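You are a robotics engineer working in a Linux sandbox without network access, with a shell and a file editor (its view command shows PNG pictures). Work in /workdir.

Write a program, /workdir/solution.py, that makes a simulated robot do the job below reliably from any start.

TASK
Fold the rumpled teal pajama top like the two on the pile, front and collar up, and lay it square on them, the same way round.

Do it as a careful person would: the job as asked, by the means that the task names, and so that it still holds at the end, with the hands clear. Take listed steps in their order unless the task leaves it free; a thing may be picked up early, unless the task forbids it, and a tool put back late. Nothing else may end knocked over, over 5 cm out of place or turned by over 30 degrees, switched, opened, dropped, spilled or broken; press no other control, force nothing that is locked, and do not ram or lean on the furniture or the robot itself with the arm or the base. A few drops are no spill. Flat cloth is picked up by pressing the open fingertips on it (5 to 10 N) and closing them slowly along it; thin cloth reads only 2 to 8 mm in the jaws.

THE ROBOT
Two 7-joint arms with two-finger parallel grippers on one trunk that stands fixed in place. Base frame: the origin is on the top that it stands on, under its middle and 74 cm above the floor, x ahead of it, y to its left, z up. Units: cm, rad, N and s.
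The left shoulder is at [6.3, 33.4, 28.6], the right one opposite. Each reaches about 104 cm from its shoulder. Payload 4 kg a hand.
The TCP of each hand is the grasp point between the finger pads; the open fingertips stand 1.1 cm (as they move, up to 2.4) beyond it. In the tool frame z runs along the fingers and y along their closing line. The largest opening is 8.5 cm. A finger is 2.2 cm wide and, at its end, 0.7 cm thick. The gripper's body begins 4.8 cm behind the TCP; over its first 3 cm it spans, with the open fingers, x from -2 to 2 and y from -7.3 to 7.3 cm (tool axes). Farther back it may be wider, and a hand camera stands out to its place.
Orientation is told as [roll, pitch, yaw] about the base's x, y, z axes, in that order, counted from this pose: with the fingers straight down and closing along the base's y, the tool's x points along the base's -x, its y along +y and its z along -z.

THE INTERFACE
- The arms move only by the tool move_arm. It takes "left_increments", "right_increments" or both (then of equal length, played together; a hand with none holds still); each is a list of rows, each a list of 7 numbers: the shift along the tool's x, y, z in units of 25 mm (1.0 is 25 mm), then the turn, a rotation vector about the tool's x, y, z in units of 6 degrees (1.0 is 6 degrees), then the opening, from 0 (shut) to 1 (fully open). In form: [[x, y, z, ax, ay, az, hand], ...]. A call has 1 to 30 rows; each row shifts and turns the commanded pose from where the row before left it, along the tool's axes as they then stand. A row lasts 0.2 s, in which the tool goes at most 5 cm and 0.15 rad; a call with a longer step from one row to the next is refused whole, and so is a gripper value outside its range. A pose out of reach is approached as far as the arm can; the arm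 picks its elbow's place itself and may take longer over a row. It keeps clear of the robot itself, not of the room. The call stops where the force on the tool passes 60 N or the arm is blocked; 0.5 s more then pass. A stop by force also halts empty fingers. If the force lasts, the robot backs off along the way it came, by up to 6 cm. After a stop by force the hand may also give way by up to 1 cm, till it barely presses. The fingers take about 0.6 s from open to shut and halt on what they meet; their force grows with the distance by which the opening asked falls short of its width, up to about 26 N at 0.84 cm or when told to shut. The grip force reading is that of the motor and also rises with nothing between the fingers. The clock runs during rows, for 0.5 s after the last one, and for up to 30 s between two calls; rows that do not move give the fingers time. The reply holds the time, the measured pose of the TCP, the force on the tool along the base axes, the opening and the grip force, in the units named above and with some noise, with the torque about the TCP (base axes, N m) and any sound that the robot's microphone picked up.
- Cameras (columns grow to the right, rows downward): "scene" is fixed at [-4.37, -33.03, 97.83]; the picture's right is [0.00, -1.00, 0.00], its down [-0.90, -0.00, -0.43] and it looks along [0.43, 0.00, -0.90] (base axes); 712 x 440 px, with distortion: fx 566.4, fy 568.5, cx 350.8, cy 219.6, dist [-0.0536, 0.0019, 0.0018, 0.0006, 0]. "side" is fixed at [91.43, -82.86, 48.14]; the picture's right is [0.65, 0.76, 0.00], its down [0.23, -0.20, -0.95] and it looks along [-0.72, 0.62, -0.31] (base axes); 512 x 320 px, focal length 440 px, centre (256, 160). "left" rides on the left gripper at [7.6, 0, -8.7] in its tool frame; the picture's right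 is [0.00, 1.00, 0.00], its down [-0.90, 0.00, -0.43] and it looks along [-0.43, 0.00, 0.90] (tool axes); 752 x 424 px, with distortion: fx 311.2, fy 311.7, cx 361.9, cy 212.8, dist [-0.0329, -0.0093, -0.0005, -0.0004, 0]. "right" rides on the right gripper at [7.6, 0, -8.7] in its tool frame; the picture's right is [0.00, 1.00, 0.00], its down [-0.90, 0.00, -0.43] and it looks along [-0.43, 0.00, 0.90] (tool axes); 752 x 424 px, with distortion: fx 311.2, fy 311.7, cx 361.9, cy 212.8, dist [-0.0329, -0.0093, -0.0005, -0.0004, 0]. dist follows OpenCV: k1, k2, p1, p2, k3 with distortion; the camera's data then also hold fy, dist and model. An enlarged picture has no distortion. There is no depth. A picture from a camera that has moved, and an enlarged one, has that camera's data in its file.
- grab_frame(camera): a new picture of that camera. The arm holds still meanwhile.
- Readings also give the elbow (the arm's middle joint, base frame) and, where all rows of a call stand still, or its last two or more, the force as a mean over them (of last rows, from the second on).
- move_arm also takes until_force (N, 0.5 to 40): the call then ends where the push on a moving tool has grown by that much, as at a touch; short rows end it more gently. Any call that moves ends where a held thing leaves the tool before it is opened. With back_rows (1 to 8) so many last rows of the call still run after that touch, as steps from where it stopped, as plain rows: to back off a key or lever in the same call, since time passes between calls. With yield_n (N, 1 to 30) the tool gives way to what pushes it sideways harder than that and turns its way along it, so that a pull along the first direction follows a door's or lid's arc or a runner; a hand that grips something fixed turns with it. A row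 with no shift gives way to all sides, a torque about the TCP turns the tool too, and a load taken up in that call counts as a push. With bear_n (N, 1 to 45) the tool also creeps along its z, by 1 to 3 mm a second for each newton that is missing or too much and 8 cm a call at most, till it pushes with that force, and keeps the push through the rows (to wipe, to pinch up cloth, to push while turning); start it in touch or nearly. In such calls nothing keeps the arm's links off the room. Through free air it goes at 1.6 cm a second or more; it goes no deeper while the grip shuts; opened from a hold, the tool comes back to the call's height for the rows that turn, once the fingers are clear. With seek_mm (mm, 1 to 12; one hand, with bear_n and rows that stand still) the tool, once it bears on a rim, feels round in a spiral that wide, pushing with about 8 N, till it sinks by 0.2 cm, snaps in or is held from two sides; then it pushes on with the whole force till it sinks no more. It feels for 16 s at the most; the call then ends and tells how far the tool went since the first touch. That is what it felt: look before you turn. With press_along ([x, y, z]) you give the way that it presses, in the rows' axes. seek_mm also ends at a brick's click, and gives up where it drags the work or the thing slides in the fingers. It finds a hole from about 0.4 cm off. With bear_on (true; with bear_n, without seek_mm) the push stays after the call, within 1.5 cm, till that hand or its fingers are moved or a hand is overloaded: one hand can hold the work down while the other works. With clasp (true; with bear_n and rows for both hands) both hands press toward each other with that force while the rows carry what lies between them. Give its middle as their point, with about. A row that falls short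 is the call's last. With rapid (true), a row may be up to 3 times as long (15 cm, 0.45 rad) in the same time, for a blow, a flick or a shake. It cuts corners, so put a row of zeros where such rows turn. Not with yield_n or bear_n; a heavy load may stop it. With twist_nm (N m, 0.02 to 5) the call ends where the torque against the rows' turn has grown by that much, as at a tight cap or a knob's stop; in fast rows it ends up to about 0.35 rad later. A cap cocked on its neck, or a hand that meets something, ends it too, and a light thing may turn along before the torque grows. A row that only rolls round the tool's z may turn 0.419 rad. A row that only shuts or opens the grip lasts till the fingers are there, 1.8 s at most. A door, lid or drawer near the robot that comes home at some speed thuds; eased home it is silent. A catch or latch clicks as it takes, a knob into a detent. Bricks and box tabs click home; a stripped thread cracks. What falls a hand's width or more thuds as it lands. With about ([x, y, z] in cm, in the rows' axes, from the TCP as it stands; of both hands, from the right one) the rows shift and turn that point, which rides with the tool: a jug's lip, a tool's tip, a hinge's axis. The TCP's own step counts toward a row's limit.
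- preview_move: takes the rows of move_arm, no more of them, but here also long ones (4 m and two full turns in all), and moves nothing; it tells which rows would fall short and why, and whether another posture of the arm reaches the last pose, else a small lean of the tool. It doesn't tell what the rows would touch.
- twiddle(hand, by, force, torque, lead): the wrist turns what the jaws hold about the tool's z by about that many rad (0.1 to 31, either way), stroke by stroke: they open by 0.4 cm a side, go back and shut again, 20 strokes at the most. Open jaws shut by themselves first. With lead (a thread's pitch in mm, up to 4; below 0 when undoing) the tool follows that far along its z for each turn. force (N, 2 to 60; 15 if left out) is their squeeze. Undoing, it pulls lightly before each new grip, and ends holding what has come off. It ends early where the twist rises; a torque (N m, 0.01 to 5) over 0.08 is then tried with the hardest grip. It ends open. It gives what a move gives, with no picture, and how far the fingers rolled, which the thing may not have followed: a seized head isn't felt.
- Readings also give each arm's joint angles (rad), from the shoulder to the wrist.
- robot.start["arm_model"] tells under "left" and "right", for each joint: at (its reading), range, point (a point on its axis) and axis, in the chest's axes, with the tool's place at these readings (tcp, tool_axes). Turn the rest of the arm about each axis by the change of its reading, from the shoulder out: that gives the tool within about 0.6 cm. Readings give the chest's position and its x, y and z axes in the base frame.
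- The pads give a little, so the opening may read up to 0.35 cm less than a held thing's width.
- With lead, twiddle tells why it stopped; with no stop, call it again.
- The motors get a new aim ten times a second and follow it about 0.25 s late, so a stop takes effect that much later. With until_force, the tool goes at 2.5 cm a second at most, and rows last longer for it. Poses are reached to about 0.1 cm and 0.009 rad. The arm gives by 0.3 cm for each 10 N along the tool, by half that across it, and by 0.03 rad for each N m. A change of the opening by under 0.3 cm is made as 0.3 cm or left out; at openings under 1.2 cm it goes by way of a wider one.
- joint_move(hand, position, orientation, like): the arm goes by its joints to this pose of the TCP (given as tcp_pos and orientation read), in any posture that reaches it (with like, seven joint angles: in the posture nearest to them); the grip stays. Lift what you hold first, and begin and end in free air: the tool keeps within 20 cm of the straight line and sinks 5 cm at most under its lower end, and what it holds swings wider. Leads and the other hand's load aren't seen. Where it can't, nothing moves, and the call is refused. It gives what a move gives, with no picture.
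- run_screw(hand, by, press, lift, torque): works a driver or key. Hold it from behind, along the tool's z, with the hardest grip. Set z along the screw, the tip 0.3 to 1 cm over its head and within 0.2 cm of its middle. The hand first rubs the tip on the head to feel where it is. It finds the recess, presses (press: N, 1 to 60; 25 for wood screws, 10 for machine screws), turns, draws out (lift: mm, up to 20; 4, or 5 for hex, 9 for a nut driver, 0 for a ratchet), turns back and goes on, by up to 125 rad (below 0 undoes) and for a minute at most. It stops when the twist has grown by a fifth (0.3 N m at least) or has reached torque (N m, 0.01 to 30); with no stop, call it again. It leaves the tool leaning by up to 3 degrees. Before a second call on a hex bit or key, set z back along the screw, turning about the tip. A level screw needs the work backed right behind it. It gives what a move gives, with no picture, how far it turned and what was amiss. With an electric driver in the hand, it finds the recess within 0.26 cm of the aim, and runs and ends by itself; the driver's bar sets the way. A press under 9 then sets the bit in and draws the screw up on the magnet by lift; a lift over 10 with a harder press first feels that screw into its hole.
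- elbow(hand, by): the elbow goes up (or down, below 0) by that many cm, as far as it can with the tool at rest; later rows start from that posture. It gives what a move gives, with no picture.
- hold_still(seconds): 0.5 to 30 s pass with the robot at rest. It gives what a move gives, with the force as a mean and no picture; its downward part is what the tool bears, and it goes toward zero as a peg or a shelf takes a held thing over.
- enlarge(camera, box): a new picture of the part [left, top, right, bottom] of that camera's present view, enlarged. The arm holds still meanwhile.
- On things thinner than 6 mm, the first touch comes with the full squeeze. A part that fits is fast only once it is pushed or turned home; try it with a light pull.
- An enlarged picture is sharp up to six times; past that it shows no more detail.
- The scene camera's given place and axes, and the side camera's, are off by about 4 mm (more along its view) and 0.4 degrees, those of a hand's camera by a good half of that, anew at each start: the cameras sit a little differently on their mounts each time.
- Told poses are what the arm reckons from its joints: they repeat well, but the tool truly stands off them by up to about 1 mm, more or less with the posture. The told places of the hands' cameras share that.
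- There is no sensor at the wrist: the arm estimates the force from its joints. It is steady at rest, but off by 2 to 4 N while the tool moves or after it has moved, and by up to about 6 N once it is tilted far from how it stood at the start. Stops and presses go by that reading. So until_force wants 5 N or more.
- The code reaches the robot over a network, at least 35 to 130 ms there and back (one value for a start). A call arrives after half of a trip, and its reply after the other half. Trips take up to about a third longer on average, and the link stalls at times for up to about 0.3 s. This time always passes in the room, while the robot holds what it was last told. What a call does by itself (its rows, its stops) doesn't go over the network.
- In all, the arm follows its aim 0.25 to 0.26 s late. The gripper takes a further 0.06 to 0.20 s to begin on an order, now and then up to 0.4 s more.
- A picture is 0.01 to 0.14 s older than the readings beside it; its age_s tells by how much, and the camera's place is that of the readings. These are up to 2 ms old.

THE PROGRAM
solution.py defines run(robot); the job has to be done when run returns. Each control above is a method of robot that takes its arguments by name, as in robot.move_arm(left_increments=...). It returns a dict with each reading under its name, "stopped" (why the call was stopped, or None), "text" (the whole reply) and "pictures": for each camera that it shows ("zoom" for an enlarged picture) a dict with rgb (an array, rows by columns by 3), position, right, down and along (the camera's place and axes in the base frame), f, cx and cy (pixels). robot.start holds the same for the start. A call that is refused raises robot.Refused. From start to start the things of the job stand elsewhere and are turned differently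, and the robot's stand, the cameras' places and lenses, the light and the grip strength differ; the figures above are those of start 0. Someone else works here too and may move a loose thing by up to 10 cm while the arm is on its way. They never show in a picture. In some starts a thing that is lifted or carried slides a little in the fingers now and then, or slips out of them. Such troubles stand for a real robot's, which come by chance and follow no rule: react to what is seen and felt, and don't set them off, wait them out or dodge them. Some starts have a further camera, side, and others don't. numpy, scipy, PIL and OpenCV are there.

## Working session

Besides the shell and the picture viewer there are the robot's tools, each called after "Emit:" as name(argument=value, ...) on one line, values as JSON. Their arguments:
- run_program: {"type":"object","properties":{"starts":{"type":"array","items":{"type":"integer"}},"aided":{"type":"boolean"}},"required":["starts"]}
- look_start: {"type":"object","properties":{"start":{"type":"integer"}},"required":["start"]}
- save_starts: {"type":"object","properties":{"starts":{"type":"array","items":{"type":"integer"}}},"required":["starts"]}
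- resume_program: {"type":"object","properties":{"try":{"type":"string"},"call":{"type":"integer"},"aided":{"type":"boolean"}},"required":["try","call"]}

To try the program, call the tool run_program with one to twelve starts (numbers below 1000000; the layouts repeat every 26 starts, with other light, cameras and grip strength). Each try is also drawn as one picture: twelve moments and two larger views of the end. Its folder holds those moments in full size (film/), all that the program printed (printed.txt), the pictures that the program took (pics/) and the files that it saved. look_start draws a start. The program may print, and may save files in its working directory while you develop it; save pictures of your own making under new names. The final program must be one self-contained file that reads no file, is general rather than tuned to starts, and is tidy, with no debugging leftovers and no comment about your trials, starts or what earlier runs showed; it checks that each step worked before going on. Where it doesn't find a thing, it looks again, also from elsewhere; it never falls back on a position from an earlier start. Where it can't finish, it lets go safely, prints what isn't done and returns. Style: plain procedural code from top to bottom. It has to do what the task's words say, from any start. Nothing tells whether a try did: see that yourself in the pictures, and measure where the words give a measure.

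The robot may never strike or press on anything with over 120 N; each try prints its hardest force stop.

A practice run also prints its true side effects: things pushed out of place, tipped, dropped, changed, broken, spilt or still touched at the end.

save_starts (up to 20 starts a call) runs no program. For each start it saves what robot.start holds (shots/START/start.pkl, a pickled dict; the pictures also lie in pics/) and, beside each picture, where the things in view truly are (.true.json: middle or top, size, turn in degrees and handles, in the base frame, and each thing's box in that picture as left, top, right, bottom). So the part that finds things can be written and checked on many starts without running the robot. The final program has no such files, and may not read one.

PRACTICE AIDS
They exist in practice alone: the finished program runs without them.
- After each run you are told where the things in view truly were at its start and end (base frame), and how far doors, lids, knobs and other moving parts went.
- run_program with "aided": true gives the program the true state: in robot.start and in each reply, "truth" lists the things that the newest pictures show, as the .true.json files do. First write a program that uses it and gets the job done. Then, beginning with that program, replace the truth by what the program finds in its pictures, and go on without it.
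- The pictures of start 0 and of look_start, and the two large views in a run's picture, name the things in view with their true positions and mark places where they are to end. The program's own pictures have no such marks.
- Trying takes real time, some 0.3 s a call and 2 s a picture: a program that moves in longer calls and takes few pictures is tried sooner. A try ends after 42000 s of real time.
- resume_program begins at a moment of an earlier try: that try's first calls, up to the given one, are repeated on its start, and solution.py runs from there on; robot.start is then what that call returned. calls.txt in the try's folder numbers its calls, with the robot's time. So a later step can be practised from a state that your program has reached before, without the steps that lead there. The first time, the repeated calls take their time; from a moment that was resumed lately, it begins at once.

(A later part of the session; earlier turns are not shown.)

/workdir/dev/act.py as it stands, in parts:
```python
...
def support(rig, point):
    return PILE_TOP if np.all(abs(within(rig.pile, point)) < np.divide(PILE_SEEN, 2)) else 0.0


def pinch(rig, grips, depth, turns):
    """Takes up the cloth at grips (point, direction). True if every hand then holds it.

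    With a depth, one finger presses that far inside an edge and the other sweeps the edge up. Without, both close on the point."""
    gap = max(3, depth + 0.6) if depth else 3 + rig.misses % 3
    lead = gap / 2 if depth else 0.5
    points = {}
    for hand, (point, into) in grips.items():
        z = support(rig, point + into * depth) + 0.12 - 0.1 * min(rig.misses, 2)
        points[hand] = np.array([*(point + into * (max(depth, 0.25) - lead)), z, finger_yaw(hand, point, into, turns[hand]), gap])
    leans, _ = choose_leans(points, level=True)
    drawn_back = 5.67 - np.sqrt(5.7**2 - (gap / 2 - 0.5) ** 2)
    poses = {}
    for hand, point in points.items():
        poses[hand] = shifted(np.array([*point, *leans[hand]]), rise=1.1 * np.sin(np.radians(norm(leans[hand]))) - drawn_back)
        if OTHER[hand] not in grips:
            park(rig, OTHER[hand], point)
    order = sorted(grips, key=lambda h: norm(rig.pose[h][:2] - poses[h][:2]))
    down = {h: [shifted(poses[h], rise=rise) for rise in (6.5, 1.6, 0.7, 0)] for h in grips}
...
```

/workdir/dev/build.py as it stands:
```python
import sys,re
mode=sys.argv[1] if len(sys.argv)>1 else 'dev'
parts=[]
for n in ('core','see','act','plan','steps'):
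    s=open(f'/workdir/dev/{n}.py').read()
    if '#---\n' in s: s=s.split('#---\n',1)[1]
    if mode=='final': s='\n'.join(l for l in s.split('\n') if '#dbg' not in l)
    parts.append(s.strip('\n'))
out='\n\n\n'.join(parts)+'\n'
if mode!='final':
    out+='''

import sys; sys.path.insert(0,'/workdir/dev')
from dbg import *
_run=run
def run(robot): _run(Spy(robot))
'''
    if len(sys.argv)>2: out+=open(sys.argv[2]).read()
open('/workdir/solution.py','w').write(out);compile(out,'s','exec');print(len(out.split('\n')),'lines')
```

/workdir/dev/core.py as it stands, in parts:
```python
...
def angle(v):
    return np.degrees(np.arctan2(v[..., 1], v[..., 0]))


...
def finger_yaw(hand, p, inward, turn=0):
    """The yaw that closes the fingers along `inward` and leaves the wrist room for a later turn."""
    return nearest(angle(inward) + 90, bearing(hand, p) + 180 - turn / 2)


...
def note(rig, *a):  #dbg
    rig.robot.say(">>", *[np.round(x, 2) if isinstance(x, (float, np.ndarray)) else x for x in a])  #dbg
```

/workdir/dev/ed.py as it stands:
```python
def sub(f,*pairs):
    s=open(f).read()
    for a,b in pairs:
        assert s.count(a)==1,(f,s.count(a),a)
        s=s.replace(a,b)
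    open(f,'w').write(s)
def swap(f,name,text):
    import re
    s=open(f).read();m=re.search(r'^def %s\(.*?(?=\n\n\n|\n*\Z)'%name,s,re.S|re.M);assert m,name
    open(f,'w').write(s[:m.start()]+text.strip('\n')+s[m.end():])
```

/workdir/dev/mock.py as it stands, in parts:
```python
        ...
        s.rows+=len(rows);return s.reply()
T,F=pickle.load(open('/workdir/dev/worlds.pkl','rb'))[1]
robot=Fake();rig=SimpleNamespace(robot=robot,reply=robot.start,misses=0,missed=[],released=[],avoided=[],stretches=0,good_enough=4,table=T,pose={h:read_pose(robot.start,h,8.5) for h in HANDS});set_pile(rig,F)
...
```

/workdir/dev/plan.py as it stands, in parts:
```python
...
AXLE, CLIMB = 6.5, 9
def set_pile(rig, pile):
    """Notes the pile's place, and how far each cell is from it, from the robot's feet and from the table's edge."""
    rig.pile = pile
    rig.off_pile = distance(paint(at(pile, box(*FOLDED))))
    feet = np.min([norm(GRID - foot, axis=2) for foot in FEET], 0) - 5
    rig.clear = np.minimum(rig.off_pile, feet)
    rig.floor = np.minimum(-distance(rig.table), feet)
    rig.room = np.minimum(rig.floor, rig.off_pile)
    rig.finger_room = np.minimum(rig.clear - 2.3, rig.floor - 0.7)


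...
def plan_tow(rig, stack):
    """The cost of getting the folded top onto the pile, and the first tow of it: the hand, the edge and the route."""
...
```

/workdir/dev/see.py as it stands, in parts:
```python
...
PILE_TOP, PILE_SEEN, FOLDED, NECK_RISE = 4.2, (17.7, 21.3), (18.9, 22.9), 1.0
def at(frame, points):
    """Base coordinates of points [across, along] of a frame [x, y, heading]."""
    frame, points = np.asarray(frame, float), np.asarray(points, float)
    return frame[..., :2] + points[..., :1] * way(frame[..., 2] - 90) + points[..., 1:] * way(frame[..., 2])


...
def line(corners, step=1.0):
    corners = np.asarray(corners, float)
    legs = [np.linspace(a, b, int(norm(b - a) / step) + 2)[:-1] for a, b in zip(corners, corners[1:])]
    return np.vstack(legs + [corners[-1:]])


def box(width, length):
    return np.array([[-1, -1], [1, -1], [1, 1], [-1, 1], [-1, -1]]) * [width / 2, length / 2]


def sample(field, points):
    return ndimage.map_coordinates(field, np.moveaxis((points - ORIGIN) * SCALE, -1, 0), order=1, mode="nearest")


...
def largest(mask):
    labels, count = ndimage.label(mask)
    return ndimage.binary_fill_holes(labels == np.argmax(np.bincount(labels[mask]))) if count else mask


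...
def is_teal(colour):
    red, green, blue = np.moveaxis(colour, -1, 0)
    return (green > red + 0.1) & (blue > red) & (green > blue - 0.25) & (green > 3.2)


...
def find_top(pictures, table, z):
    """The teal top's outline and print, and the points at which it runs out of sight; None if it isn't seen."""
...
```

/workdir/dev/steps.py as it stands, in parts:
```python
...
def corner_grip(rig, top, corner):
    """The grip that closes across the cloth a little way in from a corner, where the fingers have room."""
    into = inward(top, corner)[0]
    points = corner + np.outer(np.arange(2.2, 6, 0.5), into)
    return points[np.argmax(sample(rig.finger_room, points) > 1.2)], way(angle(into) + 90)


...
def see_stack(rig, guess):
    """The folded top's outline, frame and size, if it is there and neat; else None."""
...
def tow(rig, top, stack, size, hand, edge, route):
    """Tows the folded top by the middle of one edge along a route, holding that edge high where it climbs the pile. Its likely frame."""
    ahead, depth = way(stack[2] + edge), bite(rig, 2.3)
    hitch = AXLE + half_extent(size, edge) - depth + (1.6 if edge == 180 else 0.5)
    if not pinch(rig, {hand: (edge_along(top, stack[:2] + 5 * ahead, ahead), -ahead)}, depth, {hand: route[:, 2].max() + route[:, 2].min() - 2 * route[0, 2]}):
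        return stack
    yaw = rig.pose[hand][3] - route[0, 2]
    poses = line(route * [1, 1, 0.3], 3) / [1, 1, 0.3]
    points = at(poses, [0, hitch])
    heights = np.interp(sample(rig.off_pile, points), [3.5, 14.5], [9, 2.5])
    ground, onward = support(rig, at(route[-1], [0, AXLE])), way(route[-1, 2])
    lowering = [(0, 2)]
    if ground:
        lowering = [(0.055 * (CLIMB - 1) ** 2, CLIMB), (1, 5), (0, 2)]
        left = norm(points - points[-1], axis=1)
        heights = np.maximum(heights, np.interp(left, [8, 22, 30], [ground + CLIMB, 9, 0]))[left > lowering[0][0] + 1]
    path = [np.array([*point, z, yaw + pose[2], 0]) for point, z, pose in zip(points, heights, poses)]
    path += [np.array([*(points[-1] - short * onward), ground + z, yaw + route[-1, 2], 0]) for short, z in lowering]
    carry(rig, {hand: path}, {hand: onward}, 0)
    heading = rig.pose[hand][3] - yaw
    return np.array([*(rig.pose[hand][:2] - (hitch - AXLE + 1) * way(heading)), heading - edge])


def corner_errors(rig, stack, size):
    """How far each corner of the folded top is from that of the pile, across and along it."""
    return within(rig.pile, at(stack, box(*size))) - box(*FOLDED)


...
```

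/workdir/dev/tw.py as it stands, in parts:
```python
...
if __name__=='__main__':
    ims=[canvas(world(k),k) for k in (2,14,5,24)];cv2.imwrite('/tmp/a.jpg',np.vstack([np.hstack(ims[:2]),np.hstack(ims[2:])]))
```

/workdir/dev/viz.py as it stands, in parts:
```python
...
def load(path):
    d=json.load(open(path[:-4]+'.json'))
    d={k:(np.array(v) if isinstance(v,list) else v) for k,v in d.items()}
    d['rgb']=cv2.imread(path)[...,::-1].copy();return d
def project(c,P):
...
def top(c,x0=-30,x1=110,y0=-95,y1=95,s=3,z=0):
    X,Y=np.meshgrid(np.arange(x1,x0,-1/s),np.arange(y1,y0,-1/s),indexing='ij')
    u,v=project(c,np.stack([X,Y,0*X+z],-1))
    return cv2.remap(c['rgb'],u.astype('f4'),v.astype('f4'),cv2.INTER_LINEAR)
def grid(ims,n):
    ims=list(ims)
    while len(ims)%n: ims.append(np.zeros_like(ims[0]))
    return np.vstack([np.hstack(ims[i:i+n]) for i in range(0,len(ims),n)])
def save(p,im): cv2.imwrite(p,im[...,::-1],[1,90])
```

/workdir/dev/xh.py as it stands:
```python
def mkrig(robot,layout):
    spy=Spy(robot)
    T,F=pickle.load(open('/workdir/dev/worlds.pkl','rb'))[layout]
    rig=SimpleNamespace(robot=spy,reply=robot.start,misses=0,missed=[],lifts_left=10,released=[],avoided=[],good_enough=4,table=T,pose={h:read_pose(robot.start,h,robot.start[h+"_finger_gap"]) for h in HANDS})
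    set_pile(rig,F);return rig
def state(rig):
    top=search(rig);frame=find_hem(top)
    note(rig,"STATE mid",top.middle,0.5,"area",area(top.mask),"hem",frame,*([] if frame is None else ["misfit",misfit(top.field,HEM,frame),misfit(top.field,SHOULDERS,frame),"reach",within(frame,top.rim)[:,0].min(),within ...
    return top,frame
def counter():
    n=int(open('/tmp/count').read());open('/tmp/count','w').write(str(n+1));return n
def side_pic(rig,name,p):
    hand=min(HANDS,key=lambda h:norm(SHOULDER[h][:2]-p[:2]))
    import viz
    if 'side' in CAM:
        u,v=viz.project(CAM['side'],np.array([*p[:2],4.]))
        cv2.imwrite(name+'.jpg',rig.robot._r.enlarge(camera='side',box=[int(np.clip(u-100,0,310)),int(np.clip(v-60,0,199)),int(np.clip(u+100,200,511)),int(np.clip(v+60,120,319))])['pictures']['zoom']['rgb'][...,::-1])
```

Emit:
run_program(starts=[104,105,108,119])

```text
start 104: the program ran to its end; ended at 581 s after 194 calls; force stops 0; side effects: none; picture: runs/043_start104/film.png
truly, at the start (base frame, cm): teal pajama top middle [30.4, -25.7, 2.2], its own corners (two of the hem, then the upper outer ends) [[31.8, -31.1, 0.3], [29.9, -25.2, 0.2], [37.1, -23.6, 0.1], [18.3, -28.0, 0.2]], the middle of its top edge [27.8, -20.6, 0.2], 22% lying open; folded pajama top middle [57.7, -26.4, 3.1], turned 1.0 degrees; folded pajama top middle [57.6, -25.6, 1.0], turned -1.0 degrees
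truly, at the end (base frame, cm): teal pajama top middle [57.8, -27.9, 5.5], its own corners (two of the hem, then the upper outer ends) [[55.1, -21.0, 5.1], [63.4, -21.7, 5.1], [60.1, -26.3, 4.6], [51.2, -30.1, 5.0]], the middle of its top edge [59.1, -15.2, 4.7], 31% lying open; folded pajama top middle [57.7, -26.4, 3.1], turned 1.0 degrees; folded pajama top middle [57.6, -25.6, 1.0], turned -1.0 degrees
The top lies folded on the pile.

start 105: the program ran to its end; ended at 595 s after 193 calls; force stops 0; side effects: none; picture: runs/043_start105/film.png
truly, at the start (base frame, cm): teal pajama top middle [66.9, -50.0, 2.2], its own corners (two of the hem, then the upper outer ends) [[71.4, -53.3, 0.3], [66.2, -50.0, 0.2], [70.7, -44.1, 0.1], [59.1, -59.6, 0.2]], the middle of its top edge [61.6, -47.8, 0.2], 22% lying open
truly, at the end (base frame, cm): teal pajama top middle [85.6, -31.5, 5.5], its own corners (two of the hem, then the upper outer ends) [[79.7, -29.5, 4.9], [84.9, -24.5, 5.3], [86.4, -27.4, 5.2], [84.2, -36.2, 5.1]], the middle of its top edge [75.4, -23.0, 3.8], 30% lying open; folded pajama top middle [84.2, -30.9, 3.1], turned 46.0 degrees; folded pajama top middle [83.6, -30.4, 1.0], turned 44.0 degrees
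The top lies folded on the pile.

start 108: the program ran to its end; ended at 880 s after 286 calls; force stops 0; side effects: none; picture: runs/043_start108/film.png
truly, at the start (base frame, cm): teal pajama top middle [46.1, 0.5, 2.2], its own corners (two of the hem, then the upper outer ends) [[50.5, 3.9, 0.3], [45.8, -0.2, 0.2], [41.5, 5.8, 0.1], [52.9, -9.8, 0.2]], the middle of its top edge [42.4, -4.0, 0.2], 22% lying open; folded pajama top middle [56.4, 27.7, 3.1], turned 91.0 degrees; folded pajama top middle [55.6, 27.6, 1.0], turned 89.0 degrees
truly, at the end (base frame, cm): teal pajama top middle [58.2, 27.8, 5.5], its own corners (two of the hem, then the upper outer ends) [[51.9, 26.6, 5.2], [51.7, 32.1, 5.0], [52.7, 32.2, 5.4], [57.2, 23.0, 5.0]], the middle of its top edge [46.1, 29.0, 4.3], 29% lying open; folded pajama top middle [56.5, 27.7, 3.1], turned 91.0 degrees; folded pajama top middle [55.6, 27.6, 1.0], turned 89.0 degrees
The top lies folded on the pile.

start 119: the program ran to its end; ended at 1881 s after 579 calls; force stops 1, the hardest at 90 N; side effects: none; picture: runs/043_start119/film.png
truly, at the start (base frame, cm): teal pajama top middle [60.5, 52.9, 2.2], its own corners (two of the hem, then the upper outer ends) [[61.6, 58.3, 0.3], [60.7, 52.2, 0.2], [53.6, 53.9, 0.1], [72.4, 49.6, 0.2]], the middle of its top edge [60.6, 47.1, 0.2], 22% lying open; folded pajama top middle [37.9, 70.1, 3.1], turned 136.0 degrees; folded pajama top middle [37.5, 69.4, 1.0], turned 134.0 degrees
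truly, at the end (base frame, cm): teal pajama top middle [50.7, 34.5, 1.7], its own corners (two of the hem, then the upper outer ends) [[42.5, 38.9, 2.3], [61.1, 53.6, 2.6], [52.2, 24.6, 3.6], [32.8, 24.7, 0.2]], the middle of its top edge [53.0, 25.6, 0.1], 40% lying open
Not done: the top could not be spread out, so it is not folded
```

```bash
ls /workdir/runs/043_start119 /workdir/runs/043_start119/film; ls /workdir/runs/043_start119/pics | wc -l; grep -n -i -E "stop|force" /workdir/runs/043_start119/calls.txt | head; cat /workdir/runs/043_start119/pics/007_left.json; cat /workdir/dev/viz.py
```

```text
/workdir/runs/043_start119:
calls.txt
film
film.png
pics
printed.txt
solution.py

/workdir/runs/043_start119/film:
00_0s.png
01_45s.png
02_119s.png
03_188s.png
04_268s.png
05_424s.png
06_612s.png
07_955s.png
08_1121s.png
09_1318s.png
10_1628s.png
11_1881s.png
184
{"position": [47.18, 74.11, 51.93], "right": [0.7052, -0.709, -0.0028], "down": [-0.6953, -0.6922, 0.1933], "along": [-0.139, -0.1343, -0.9811], "f": 311.2, "cx": 361.9, "cy": 212.8, "fy": 311.7, "dist": [-0.0329, -0.0093, -0.0005, -0.0004, 0], "model": "radial", "age_s": 0.04}import numpy as np, cv2, json, pickle
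def load(path):
    d=json.load(open(path[:-4]+'.json'))
    d={k:(np.array(v) if isinstance(v,list) else v) for k,v in d.items()}
    d['rgb']=cv2.imread(path)[...,::-1].copy();return d
def project(c,P):
    D=np.asarray(P,float)-c['position']
    z=D@c['along'];zz=np.maximum(z,1e-3);x=D@c['right']/zz;y=D@c['down']/zz
    r2=x*x+y*y;ok=(z>1)&(r2<2.6)
    if 'dist' in c:
        k1,k2,p1,p2,k3=c['dist'];s=1+k1*r2+k2*r2**2+k3*r2**3
        x,y=x*s+2*p1*x*y+p2*(r2+2*x*x),y*s+p1*(r2+2*y*y)+2*p2*x*y
    u=c['f']*x+c['cx'];v=c.get('fy',c['f'])*y+c['cy']
    return np.where(ok,u,-9),np.where(ok,v,-9)
def top(c,x0=-30,x1=110,y0=-95,y1=95,s=3,z=0):
    X,Y=np.meshgrid(np.arange(x1,x0,-1/s),np.arange(y1,y0,-1/s),indexing='ij')
    u,v=project(c,np.stack([X,Y,0*X+z],-1))
    return cv2.remap(c['rgb'],u.astype('f4'),v.astype('f4'),cv2.INTER_LINEAR)
def grid(ims,n):
    ims=list(ims)
    while len(ims)%n: ims.append(np.zeros_like(ims[0]))
    return np.vstack([np.hstack(ims[i:i+n]) for i in range(0,len(ims),n)])
def save(p,im): cv2.imwrite(p,im[...,::-1],[1,90])
```

View /workdir/runs/043_start104/film.png

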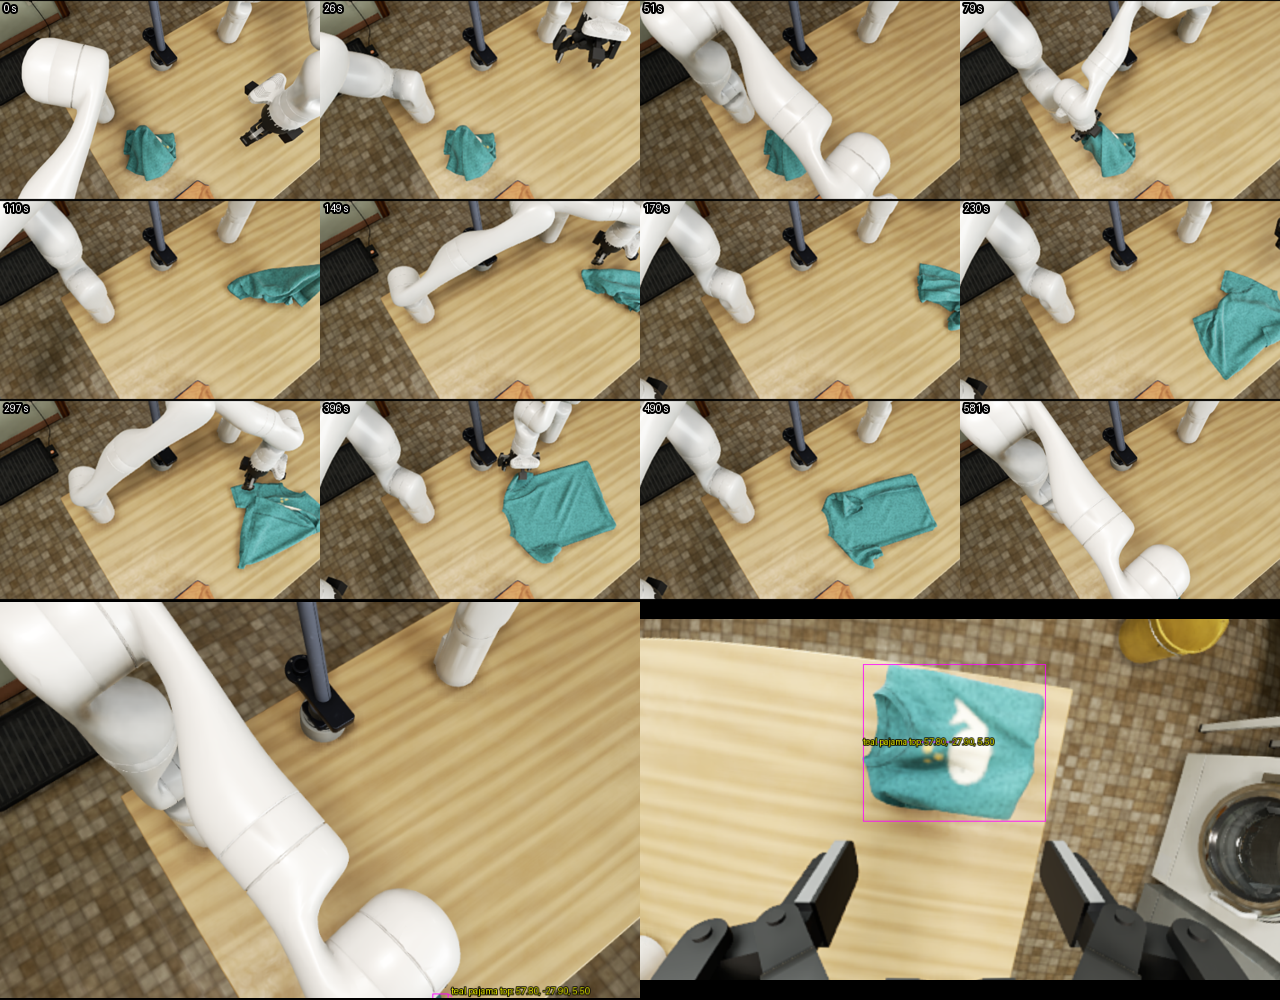

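```bash
cd /workdir/dev; cat > useq.py <<'EOF'
import sys,glob,re
from viz import *
from steps import is_teal,largest
# usage: useq.py ncols size half run_start [first last] : the teal thing in each hand picture of an unlogged run
n=int(sys.argv[1]);W=int(sys.argv[2]);H=float(sys.argv[3]);d='/workdir/runs/'+sys.argv[4].replace('_','_start');ims=[]
lo,hi=(int(a) for a in (sys.argv[5:7] or (25,9999)))
for f in sorted(glob.glob(d+'/pics/*.png')):
    k=int(f.split('/')[-1].split('_')[0])
    if not lo<=k<=hi or 'scene' in f or 'side' in f: continue
    c=load(f);t=top(c,-60,120,-110,110,1);col=np.log(t.astype('f4')+4);m=largest(is_teal(col)&(col[...,1]>col[...,0]+.25))
    if m.sum()<20: continue
    i,j=np.argwhere(m).mean(0);mid=np.array([120-i,110-j]);s=W/(2*H)
    X,Y=np.meshgrid(mid[0]+H-np.arange(W)/s,mid[1]+H-np.arange(W)/s,indexing='ij');u,v=project(c,np.stack([X,Y,0*X+.4],-1))
    im=cv2.remap(c['rgb'],u.astype('f4'),v.astype('f4'),cv2.INTER_LINEAR);cv2.putText(im,'#%d%s %d,%d'%(k,f.split('_')[-1][0],*mid),(3,13),0,.42,(255,0,0),1);ims.append(im)
save('/tmp/a.jpg',grid(ims,n))
EOF
python3 useq.py 11 150 38 043_119
```

```text
(no output)
```

View /tmp/a.jpg

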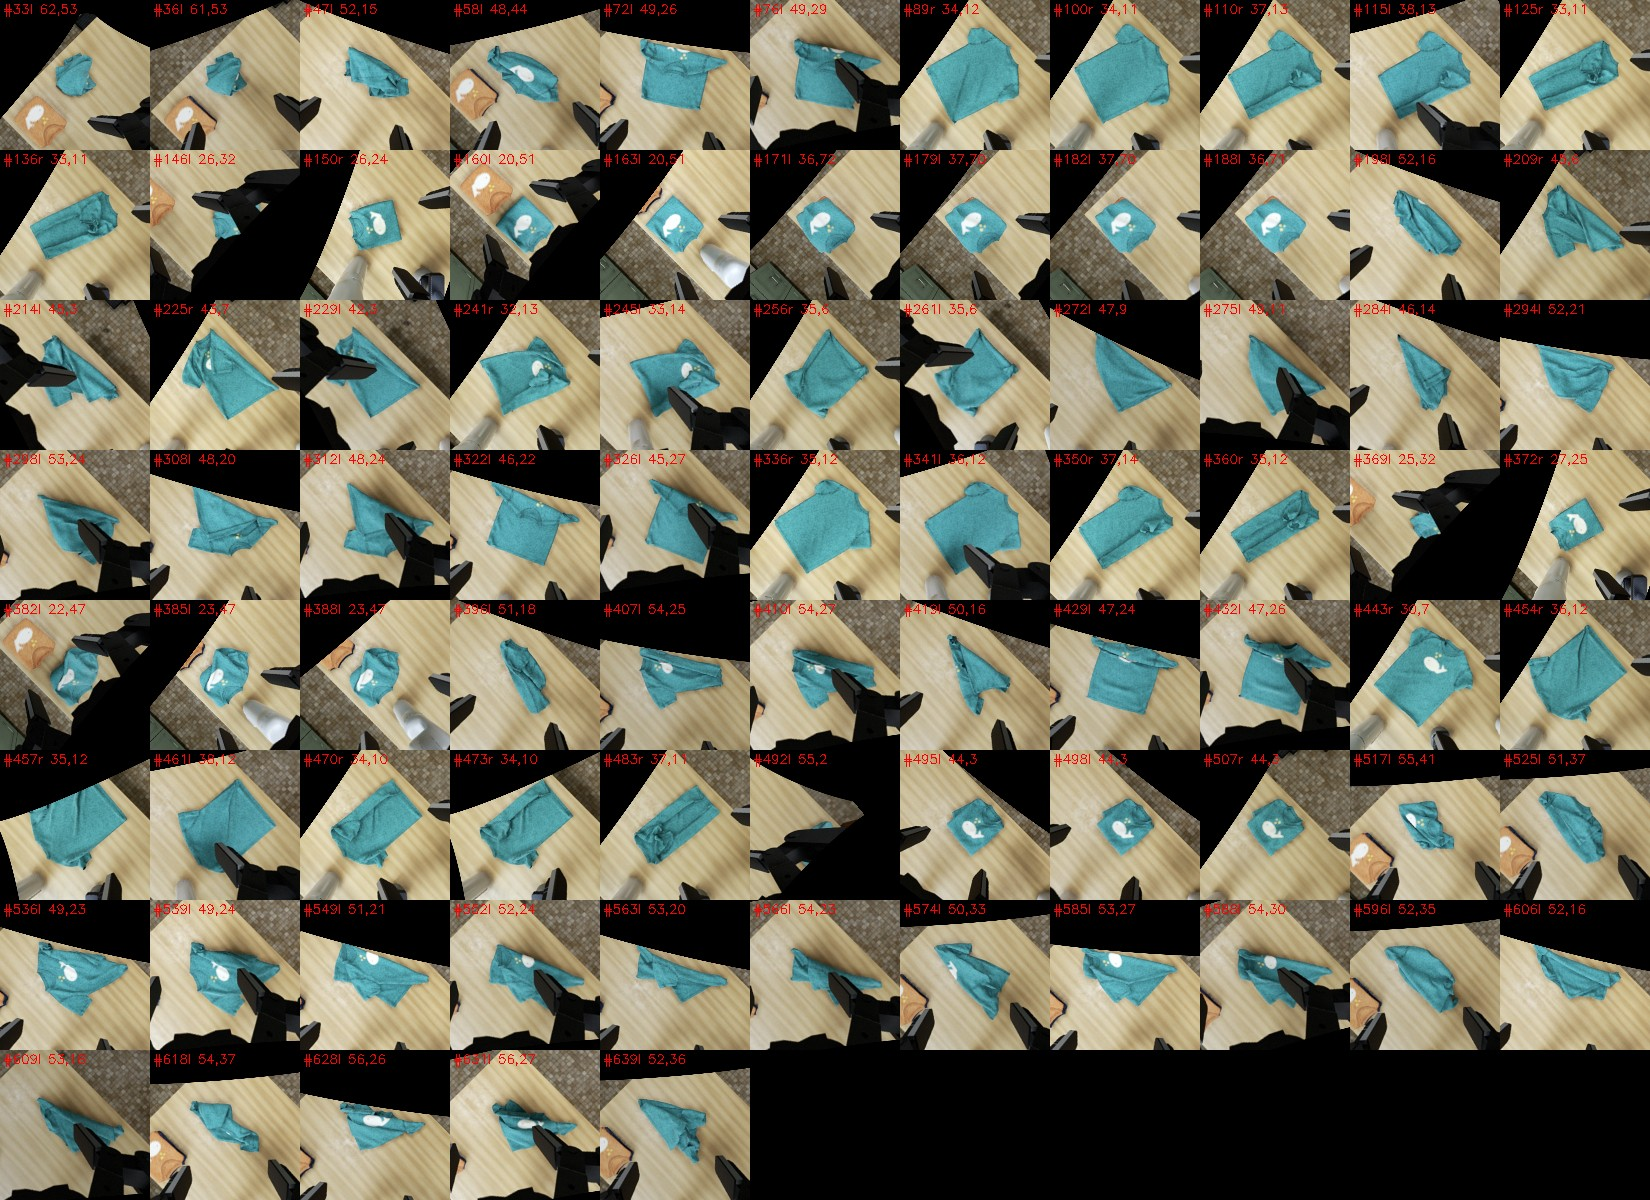

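```bash
cd /workdir/dev; cat > ust.py <<'EOF'
import sys,glob,pickle
import viz
from steps import *
import steps
np.set_printoptions(suppress=True,linewidth=200,precision=1)
# usage: ust.py run_start pic[:heading] ... : the stack fit in pictures of an unlogged run
ims=[]
for a in sys.argv[1:]:
    if '_' in a:
        d='/workdir/runs/'+a.replace('_','_start');T,F=pickle.load(open('worlds.pkl','rb'))[{9:0,16:10,19:14,12:4,20:4,17:15}.get(int(a.split('_')[1])%26,int(a.split('_')[1])%26) if int(a.split('_')[1])%26 not in (3,7,8,11,13,18,21,22) else 1]
        rig=SimpleNamespace(table=T,robot=SimpleNamespace(say=print,pile=None));set_pile(rig,F);continue
    k,_,h=a.partition(':');f=sorted(glob.glob(d+'/pics/*.png'))[-1] if k=='last' else glob.glob(d+'/pics/%03d_*.png'%int(k))[0];c=viz.load(f)
    t=find_top([c],T,2);steps.look=lambda rig,target,z,height:find_top([c],T,z);z=1.2+support(rig,t.middle)
    r=see_stack(rig,np.array([*t.middle,float(h or F[2])]));print(a,r is not None,r and corner_errors(rig,r[1],r[2])[:4].ravel())
    W,H,mid=400,20,t.middle;s=W/(2*H);X,Y=np.meshgrid(mid[0]+H-np.arange(W)/s,mid[1]+H-np.arange(W)/s,indexing='ij');u,v=viz.project(c,np.stack([X,Y,0*X+z],-1))
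    im=cv2.remap(c['rgb'],u.astype('f4'),v.astype('f4'),cv2.INTER_CUBIC);px=lambda P:np.round((mid+H-P)[:,::-1]*s).astype('i4')
    cv2.polylines(im,[px(at(F,box(*FOLDED)))],True,(255,0,0));cv2.putText(im,d.split('start')[1]+' '+a,(3,15),0,.5,(255,0,0),2)
    if r: cv2.polylines(im,[px(at(r[1],box(*r[2])))],True,(0,0,255))
    ims.append(im)
viz.save('/tmp/a.jpg',viz.grid(ims,4))
EOF
python3 ust.py 043_119 150:90 163 171 179 372:120 385 495:-45 498:-45 043_104 last 043_105 last 043_108 last
```

```text
>> STACK mid [26.3 24.5] 1.2 [ 26.2  25.1 104. ] [20.8 23.7] out 0.29 on pile [-22.9  40.5] -122.0 None
150:90 True [-17.9  67.  -47.9  49.4 -27.8  14.    2.1  31.6]
>> STACK mid [20.2 51.3] 1.2 [ 19.9  50.9 226.8] [20.5 23.5] out 0.21 on pile [-0.4 26.3] 0.75 None
163 True [-1.  25.9  0.6 26.2  0.3 26.8 -1.3 26.5]
>> STACK mid [36.9 71.9] 5.4 [ 36.7  71.7 218.6] [18.9 22.9] out 1.03 on pile [ 2.  -0.3] -7.44 None
171 True [ 0.6  1.   0.4 -1.5  3.4 -1.7  3.5  0.8]
>> STACK mid [37.1 71. ] 5.4 [ 36.9  71.  216.8] [19.2 23. ] out 1.97 on pile [1.4 0.1] -9.23 None
179 False None
>> STACK mid [27.2 25.5] 1.2 [ 26.9  26.1 120. ] [18.1 23.7] out 0.47 on pile [-22.6  39.2] -106.01 None
372:120 True [-22.1  62.7 -46.   45.2 -23.2  15.8   0.7  33.3]
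>> STACK mid [23.1 47.5] 1.2 [ 57.1  50.3 303.6] [93.7  2.4] out 28.63 on pile [-27.6   0.9] 77.62 None
385 False None
>> STACK mid [44.9  3.5] 1.2 [ 45.1   2.9 -49.4] [20.6 23.8] out 2.31 on pile [-51.9  43.3] 84.56 None
495:-45 False None
>> STACK mid [45.   3.4] 1.2 [ 45.2   2.9 -49.5] [20.5 23.8] out 2.37 on pile [-51.9  43.3] 84.52 None
498:-45 False None
>> STACK mid [ 58.3 -26.7] 5.4 [ 58.3 -26.3  87.8] [19.3 24.3] out 0.62 on pile [0.6 0.1] -3.22 None
last True [-0.3 -0.1  0.1 -1.1  1.5  0.2  1.1  1.3]
>> STACK mid [ 84.5 -30.4] 5.4 [ 84.1 -30.  134.3] [17.6 24.5] out 0.3 on pile [0.6 0.7] -1.73 None
last True [ 0.9  0.2 -0.4 -0.4  0.4  1.3  1.6  1.8]
>> STACK mid [57.5 27.9] 5.4 [ 57.1  28.  178.1] [18.4 23.7] out 0.9 on pile [ 0.2 -0.7] -2.9 None
last True [-0.1 -0.7 -0.6 -1.6  0.6 -0.8  1.1  0.1]
```

View /tmp/a.jpg

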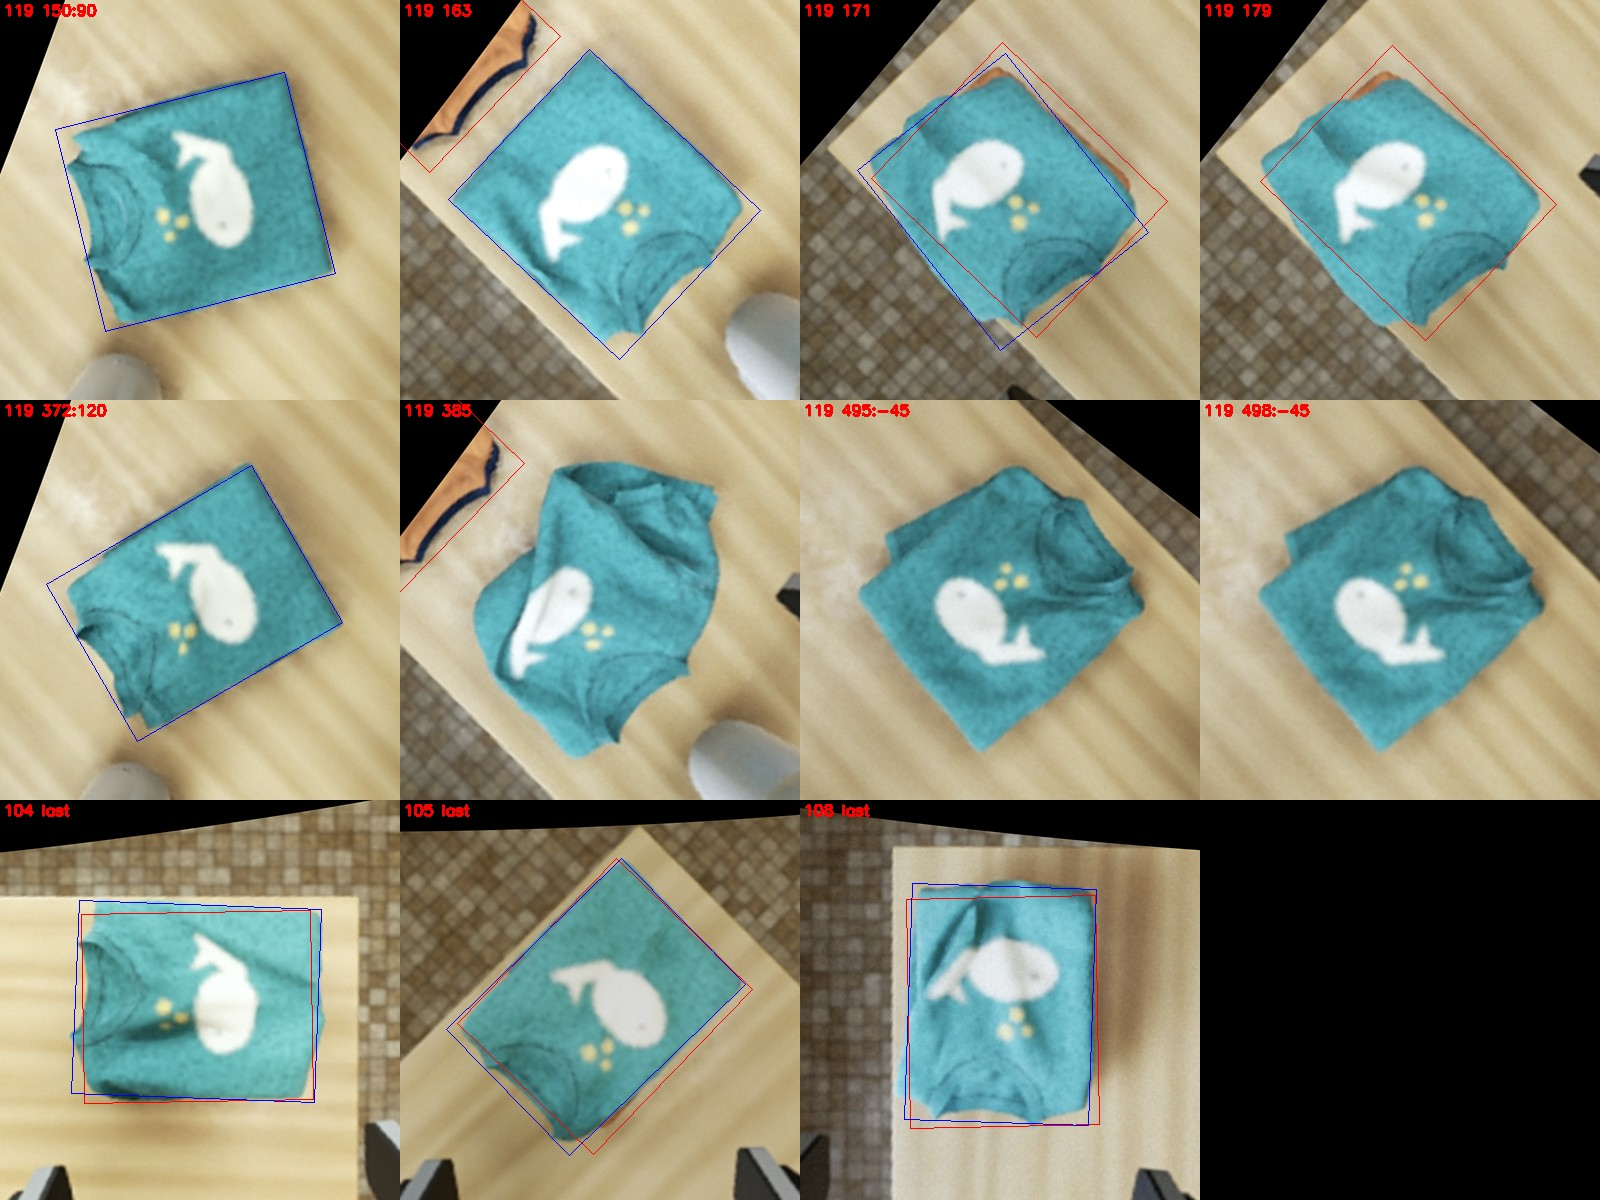

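```bash
cd /workdir/dev; cat > ucalls.py <<'EOF'
import sys,glob
d='/workdir/runs/'+sys.argv[1].replace('_','_start');P=[f.split('/')[-1][:3] for f in sorted(glob.glob(d+'/pics/*.png')) if '/000_' not in f];t=0;o=''
for l in open(d+'/calls.txt'):
    w=l.split();n,s,name=w[0],float(w[1]),w[3]
    if name=='grab_frame': o+=f' [{n}:p{P.pop(0)}]'
    else: o+=' %s%.1f'%(name[0],s-t)+(' '.join(w[4:]))
    t=s
print(o)
EOF
python3 ucalls.py 043_119
```

```text
 j8.8 j7.4 j0.8 m0.9 [5:p007] j3.5 m1.0 [8:p011] j2.8 m1.0 [11:p014] j4.2 j0.8 m0.9 [15:p019] j3.4 m1.0 [18:p023] j2.8 m1.0 [21:p026] j4.2 j3.1 j2.2 m0.9 [26:p033] j3.0 m0.9 [29:p036] j4.9 m1.8 m1.4 m6.6 m5.9 j2.8 m1.3 [37:p047] j5.9 m1.8 m1.4 m7.3 m4.5 j8.8 m1.1 [45:p058] j8.7 j6.4 m1.8 m1.5 m7.4 m3.9 j6.1 j4.1 m1.4 [55:p072] j3.4 m0.9 [58:p076] j15.9 j5.8 m1.8 m1.4 m6.8 m3.9 j2.9 j3.8 m1.3 [68:p089] j3.7 j4.9 m1.8 m0.9 m3.6 j4.8 j3.5 m1.3 [77:p100] j4.1 j4.4 m1.7 m1.0 m3.6 j2.6 j4.2 m1.3 [86:p110] j5.9 j2.8 m1.3 [90:p115] j3.2 j5.9 m1.7 m1.5 m3.5 j2.9 j3.9 m1.3 [99:p125] j3.8 j4.6 m1.8 m0.9 m1.6 j5.0 j3.6 m1.5 [108:p136] j3.7 j5.3 m1.7 m1.5 m5.0 j6.2 j2.9 m1.6 [117:p146] j6.5 m1.4 [120:p150] j7.2 j3.3 m1.7 m1.2 m6.7 m5.3 j2.7 m1.4 [129:p160] j2.3 m0.9 [132:p163] j5.7 m1.7 m1.0 m5.3 j5.4 m1.3 [139:p171] j1.6 m1.7 m1.5 m2.2 j2.2 m2.1 [146:p179] j1.7 m1.0 [149:p182] j3.7 m1.8 m1.6 j2.6 m1.3 [155:p188] j5.3 m1.7 m1.4 m6.6 m5.6 j8.5 m1.3 [163:p198] j7.6 j5.4 m1.8 m1.6 m7.4 m3.9 j5.0 j3.0 m1.4 [173:p209] j6.2 j6.8 m1.1 [177:p214] j10.4 j4.0 m1.7 m1.6 m7.4 m4.3 j4.3 j3.3 m1.3 [187:p225] j6.3 j6.8 m1.3 [191:p229] j28.0 j5.0 m1.7 m0.9 m6.8 m4.5 j7.6 j3.7 m1.4 [201:p241] j6.0 j2.7 m1.4 [205:p245] j27.9 j7.5 m1.8 m0.9 m7.4 m3.7 j5.2 j2.7 m1.4 [215:p256] j6.2 j6.5 m1.3 [219:p261] j10.3 j7.3 m1.7 m1.4 m7.3 m5.7 j5.2 j7.1 m1.4 [229:p272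] j3.0 m0.9 [232:p275] j5.2 m1.7 m0.9 m7.3 m4.5 j2.8 m1.3 [240:p284] j7.8 j5.4 m1.7 m1.4 m7.4 m4.7 j4.9 j3.8 m1.3 [250:p294] j3.4 m1.0 [253:p298] j8.7 j5.7 m1.7 m0.9 m7.5 m4.3 j4.9 j3.8 m1.6 [263:p308] j4.0 m1.0 [266:p312] j10.4 j5.8 m1.7 m1.0 m7.4 m4.3 j5.1 j4.3 m1.3 [276:p322] j3.4 m1.0 [279:p326] j17.4 j6.8 m1.7 m0.9 m7.5 m3.8 j2.8 j3.8 m1.3 [289:p336] j5.9 j3.1 m1.4 [293:p341] j3.7 j4.8 m1.7 m1.0 m4.2 j3.1 j4.3 m1.3 [302:p350] j5.8 j3.8 m1.7 m1.0 m4.1 j2.9 j4.6 m1.4 [311:p360] j3.9 j4.4 m1.8 m1.5 m5.4 j6.0 j2.3 m1.2 [320:p369] j6.6 m1.3 [323:p372] j7.2 j2.9 m1.7 m0.9 m6.9 m4.1 j2.6 m1.4 [332:p382] j2.3 m0.9 [335:p385] j1.7 m1.0 [338:p388] j10.0 m1.7 m1.4 m7.3 m5.3 j8.5 m1.4 [346:p396] j8.2 j6.8 m2.5 m1.5 m6.7 m4.0 j5.0 j4.0 m1.3 [356:p407] j3.4 m1.0 [359:p410] j5.6 m1.7 m1.5 m7.0 m4.2 j3.5 m1.3 [367:p419] j8.1 j6.4 m1.7 m1.6 m7.4 m4.7 j4.7 j4.0 m1.3 [377:p429] j4.1 m0.9 [380:p432] j17.6 j7.2 m1.7 m1.0 m6.8 m4.1 j3.6 j3.1 m1.3 [390:p443] j31.0 j2.9 m1.7 m1.0 m7.3 m3.3 j5.7 j2.9 m1.3 [400:p454] j2.6 m0.9 [403:p457] j5.3 j2.8 m1.3 [407:p461] j3.2 j4.8 m1.7 m1.0 m3.6 j4.0 j4.3 m1.3 [416:p470] j2.2 m1.0 [419:p473] j5.5 j5.2 m1.7 m1.0 m3.4 j3.2 j5.4 m1.3 [428:p483] j4.3 j3.2 m1.7 m0.9 m6.1 j3.9 j4.6 m1.3 [437:p492] j4.7 m0.9 [440:p495] j1.8 m0.9 [443:p498] j4.2 m1.8 m1.4 m1.1 m1.5 j4.9 j5.4 m1.4 [452:p507] j6.6 j4.0 m1.8 m1.5 m7.3 m4.3 j7.7 m1.4 [461:p517] j5.5 m1.8 m1.4 m6.6 m3.9 j2.9 m1.3 [469:p525] j7.7 j5.7 m1.7 m1.5 m7.4 m4.7 j5.3 j4.2 m1.3 [479:p536] j3.0 m0.9 [482:p539] j10.4 j5.3 m1.8 m1.4 m7.4 m4.3 j5.1 j4.8 m1.3 [492:p549] j3.4 m0.9 [495:p552] j10.4 j5.3 m1.7 m1.4 m7.4 m4.3 j4.8 j4.7 m1.7 [505:p563] j3.3 m0.9 [508:p566] j7.4 m1.8 m1.4 m6.5 m4.4 j2.8 m1.4 [516:p574] j8.0 j6.6 m1.8 m1.9 m7.5 m3.9 j5.9 j4.6 m1.3 [526:p585] j3.5 m0.9 [529:p588] j7.6 m1.7 m1.6 m7.3 m4.5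 j3.6 m1.4 [537:p596] j7.5 j5.7 m1.7 m1.6 m7.5 m3.8 j5.0 j4.0 m1.3 [547:p606] j3.3 m1.0 [550:p609] j5.8 m1.7 m0.9 m7.3 m4.1 j2.9 m1.3 [558:p618] j7.7 j5.8 m1.9 m1.5 m7.4 m4.3 j5.3 j4.1 m1.3 [568:p628] j3.2 m1.0 [571:p631] j4.8 m1.8 m1.6 m6.5 m4.6 j2.8 m1.4 [579:p639]
```

```bash
cd /workdir/dev; cat > /tmp/e.py <<'EOF'
from ed import *
swap('act.py','support','''
def support(rig, points):
    """The height of what lies under the points: the pile's if any of them is on it or at its edge."""
    return PILE_TOP if sample(rig.off_pile, np.reshape(points, (-1, 2))).min() < 0.8 else 0.0
''')
sub('act.py',('''        z = support(rig, point + into * depth) + 0.12 - 0.1 * min(rig.misses, 2)
        points[hand] = np.array([*(point + into * (max(depth, 0.25) - lead)), z, finger_yaw(hand, point, into, turns[hand]), gap])
''','''        middle = point + into * (max(depth, 0.25) - lead)
        z = support(rig, at([*middle, angle(into)], line(box(2.2, gap + 1.4)))) + 0.12 - 0.1 * min(rig.misses, 2)
        points[hand] = np.array([*middle, z, finger_yaw(hand, point, into, turns[hand]), gap])
'''))
sub('plan.py',("    rig.finger_room = np.minimum(rig.clear - 2.3, rig.floor - 0.7)\n","    rig.finger_room = np.maximum(np.minimum(rig.clear - 2.6, rig.floor - 0.7), np.minimum(-rig.off_pile - 1, 1.5))\n"))
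sub('steps.py',("np.arange(2.2, 6, 0.5)","np.arange(2.2, 7, 0.5)"),
("heights = np.interp(sample(rig.off_pile, points), [3.5, 14.5], [9, 2.5])","heights = np.interp(sample(rig.off_pile, points), [3.5, 14.5], [V['near0'], 2.5])"),
("np.interp(left, [8, 22, 30], [ground + CLIMB, 9, 0])","np.interp(left, [8, V['at'], 22, 30], [ground + CLIMB, V['mid'], V['near'], 0])"))
EOF
cp steps.py /tmp/steps_pre.py; PYTHONPATH=. python3 /tmp/e.py; ls /workdir/runs/043_start1*/pics/000_side.png
cat xh.py > x.py; cat >> x.py <<'EOF'
VS=[dict(near0=9,near=9,at=15,mid=11.1),dict(near0=11,near=13,at=18,mid=14.5),dict(near0=7,near=7,at=15,mid=8,climb=5),dict(near0=9,near=12,at=16,mid=17,climb=11)]
def run(robot):
    global V,CLIMB
    n=counter();V=VS[n];CLIMB=V.get('climb',9);rig=mkrig(robot,15);note(rig,V)
    top,stack,size=see_stack(rig,np.array([20,51,226.]))
    cost,hand,edge,route=plan_tow(rig,stack);note(rig,cost,hand,edge,route.ravel())
    stack=tow(rig,top,stack,size,hand,edge,route);see_stack(rig,stack)
EOF
echo 0 > /tmp/count; python3 build.py dev x.py
```

```text
/workdir/runs/043_start104/pics/000_side.png
/workdir/runs/043_start105/pics/000_side.png
/workdir/runs/043_start108/pics/000_side.png
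/workdir/runs/043_start119/pics/000_side.png
1278 lines
```

Emit:
resume_program(try="043_start119", call=132, aided=true)

```text
start 119: the program ran to its end; ended at 396 s after 10 calls; force stops 0; side effects: none; picture: runs/044_start119/film.png
truly, at the start (base frame, cm): teal pajama top middle [60.5, 52.9, 2.2], its own corners (two of the hem, then the upper outer ends) [[61.6, 58.3, 0.3], [60.7, 52.2, 0.2], [53.6, 53.9, 0.1], [72.4, 49.6, 0.2]], the middle of its top edge [60.6, 47.1, 0.2], 22% lying open; folded pajama top middle [37.9, 70.1, 3.1], turned 136.0 degrees; folded pajama top middle [37.5, 69.4, 1.0], turned 134.0 degrees
truly, at the end (base frame, cm): teal pajama top middle [37.1, 71.2, 5.5], its own corners (two of the hem, then the upper outer ends) [[34.4, 64.4, 5.1], [29.6, 70.7, 5.2], [31.6, 70.8, 4.9], [35.6, 66.7, 4.7]], the middle of its top edge [26.9, 64.6, 4.0], 29% lying open; folded pajama top middle [37.9, 70.1, 3.1], turned 136.0 degrees; folded pajama top middle [37.5, 69.4, 1.0], turned 134.0 degrees
```

Emit:
resume_program(try="043_start119", call=132, aided=true)

```text
start 119: the program ran to its end; ended at 396 s after 10 calls; force stops 0; side effects: none; picture: runs/045_start119/film.png
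truly, at the start (base frame, cm): teal pajama top middle [60.5, 52.9, 2.2], its own corners (two of the hem, then the upper outer ends) [[61.6, 58.3, 0.3], [60.7, 52.2, 0.2], [53.6, 53.9, 0.1], [72.4, 49.6, 0.2]], the middle of its top edge [60.6, 47.1, 0.2], 22% lying open; folded pajama top middle [37.9, 70.1, 3.1], turned 136.0 degrees; folded pajama top middle [37.5, 69.4, 1.0], turned 134.0 degrees
truly, at the end (base frame, cm): teal pajama top middle [37.4, 71.1, 5.5], its own corners (two of the hem, then the upper outer ends) [[34.9, 64.2, 5.1], [29.9, 70.6, 5.2], [31.7, 70.6, 4.9], [35.8, 66.6, 4.7]], the middle of its top edge [27.0, 64.5, 4.0], 30% lying open; folded pajama top middle [37.9, 70.1, 3.1], turned 136.0 degrees; folded pajama top middle [37.5, 69.4, 1.0], turned 134.0 degrees
```

Emit:
resume_program(try="043_start119", call=132, aided=true)

```text
start 119: the program ran to its end; ended at 396 s after 10 calls; force stops 0; side effects: none; picture: runs/046_start119/film.png
truly, at the start (base frame, cm): teal pajama top middle [60.5, 52.9, 2.2], its own corners (two of the hem, then the upper outer ends) [[61.6, 58.3, 0.3], [60.7, 52.2, 0.2], [53.6, 53.9, 0.1], [72.4, 49.6, 0.2]], the middle of its top edge [60.6, 47.1, 0.2], 22% lying open; folded pajama top middle [37.9, 70.1, 3.1], turned 136.0 degrees; folded pajama top middle [37.5, 69.4, 1.0], turned 134.0 degrees
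truly, at the end (base frame, cm): teal pajama top middle [36.9, 71.6, 5.4], its own corners (two of the hem, then the upper outer ends) [[34.2, 64.7, 5.0], [29.4, 71.3, 5.1], [31.4, 71.5, 4.9], [35.4, 67.0, 4.7]], the middle of its top edge [27.4, 66.3, 2.2], 29% lying open; folded pajama top middle [40.1, 72.4, 3.1], turned 136.0 degrees; folded pajama top middle [37.6, 69.5, 1.0], turned 134.0 degrees
```

Emit:
resume_program(try="043_start119", call=132, aided=true)

```text
start 119: the program ran to its end; ended at 395 s after 10 calls; force stops 0; side effects: none; picture: runs/047_start119/film.png
truly, at the start (base frame, cm): teal pajama top middle [60.5, 52.9, 2.2], its own corners (two of the hem, then the upper outer ends) [[61.6, 58.3, 0.3], [60.7, 52.2, 0.2], [53.6, 53.9, 0.1], [72.4, 49.6, 0.2]], the middle of its top edge [60.6, 47.1, 0.2], 22% lying open; folded pajama top middle [37.9, 70.1, 3.1], turned 136.0 degrees; folded pajama top middle [37.5, 69.4, 1.0], turned 134.0 degrees
truly, at the end (base frame, cm): teal pajama top middle [37.0, 71.5, 5.4], its own corners (two of the hem, then the upper outer ends) [[33.4, 65.3, 5.1], [29.6, 71.5, 5.1], [31.5, 71.4, 5.0], [34.6, 67.6, 4.8]], the middle of its top edge [26.2, 65.8, 4.1], 29% lying open; folded pajama top middle [37.9, 70.1, 3.1], turned 136.0 degrees; folded pajama top middle [37.5, 69.4, 1.0], turned 134.0 degrees
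```

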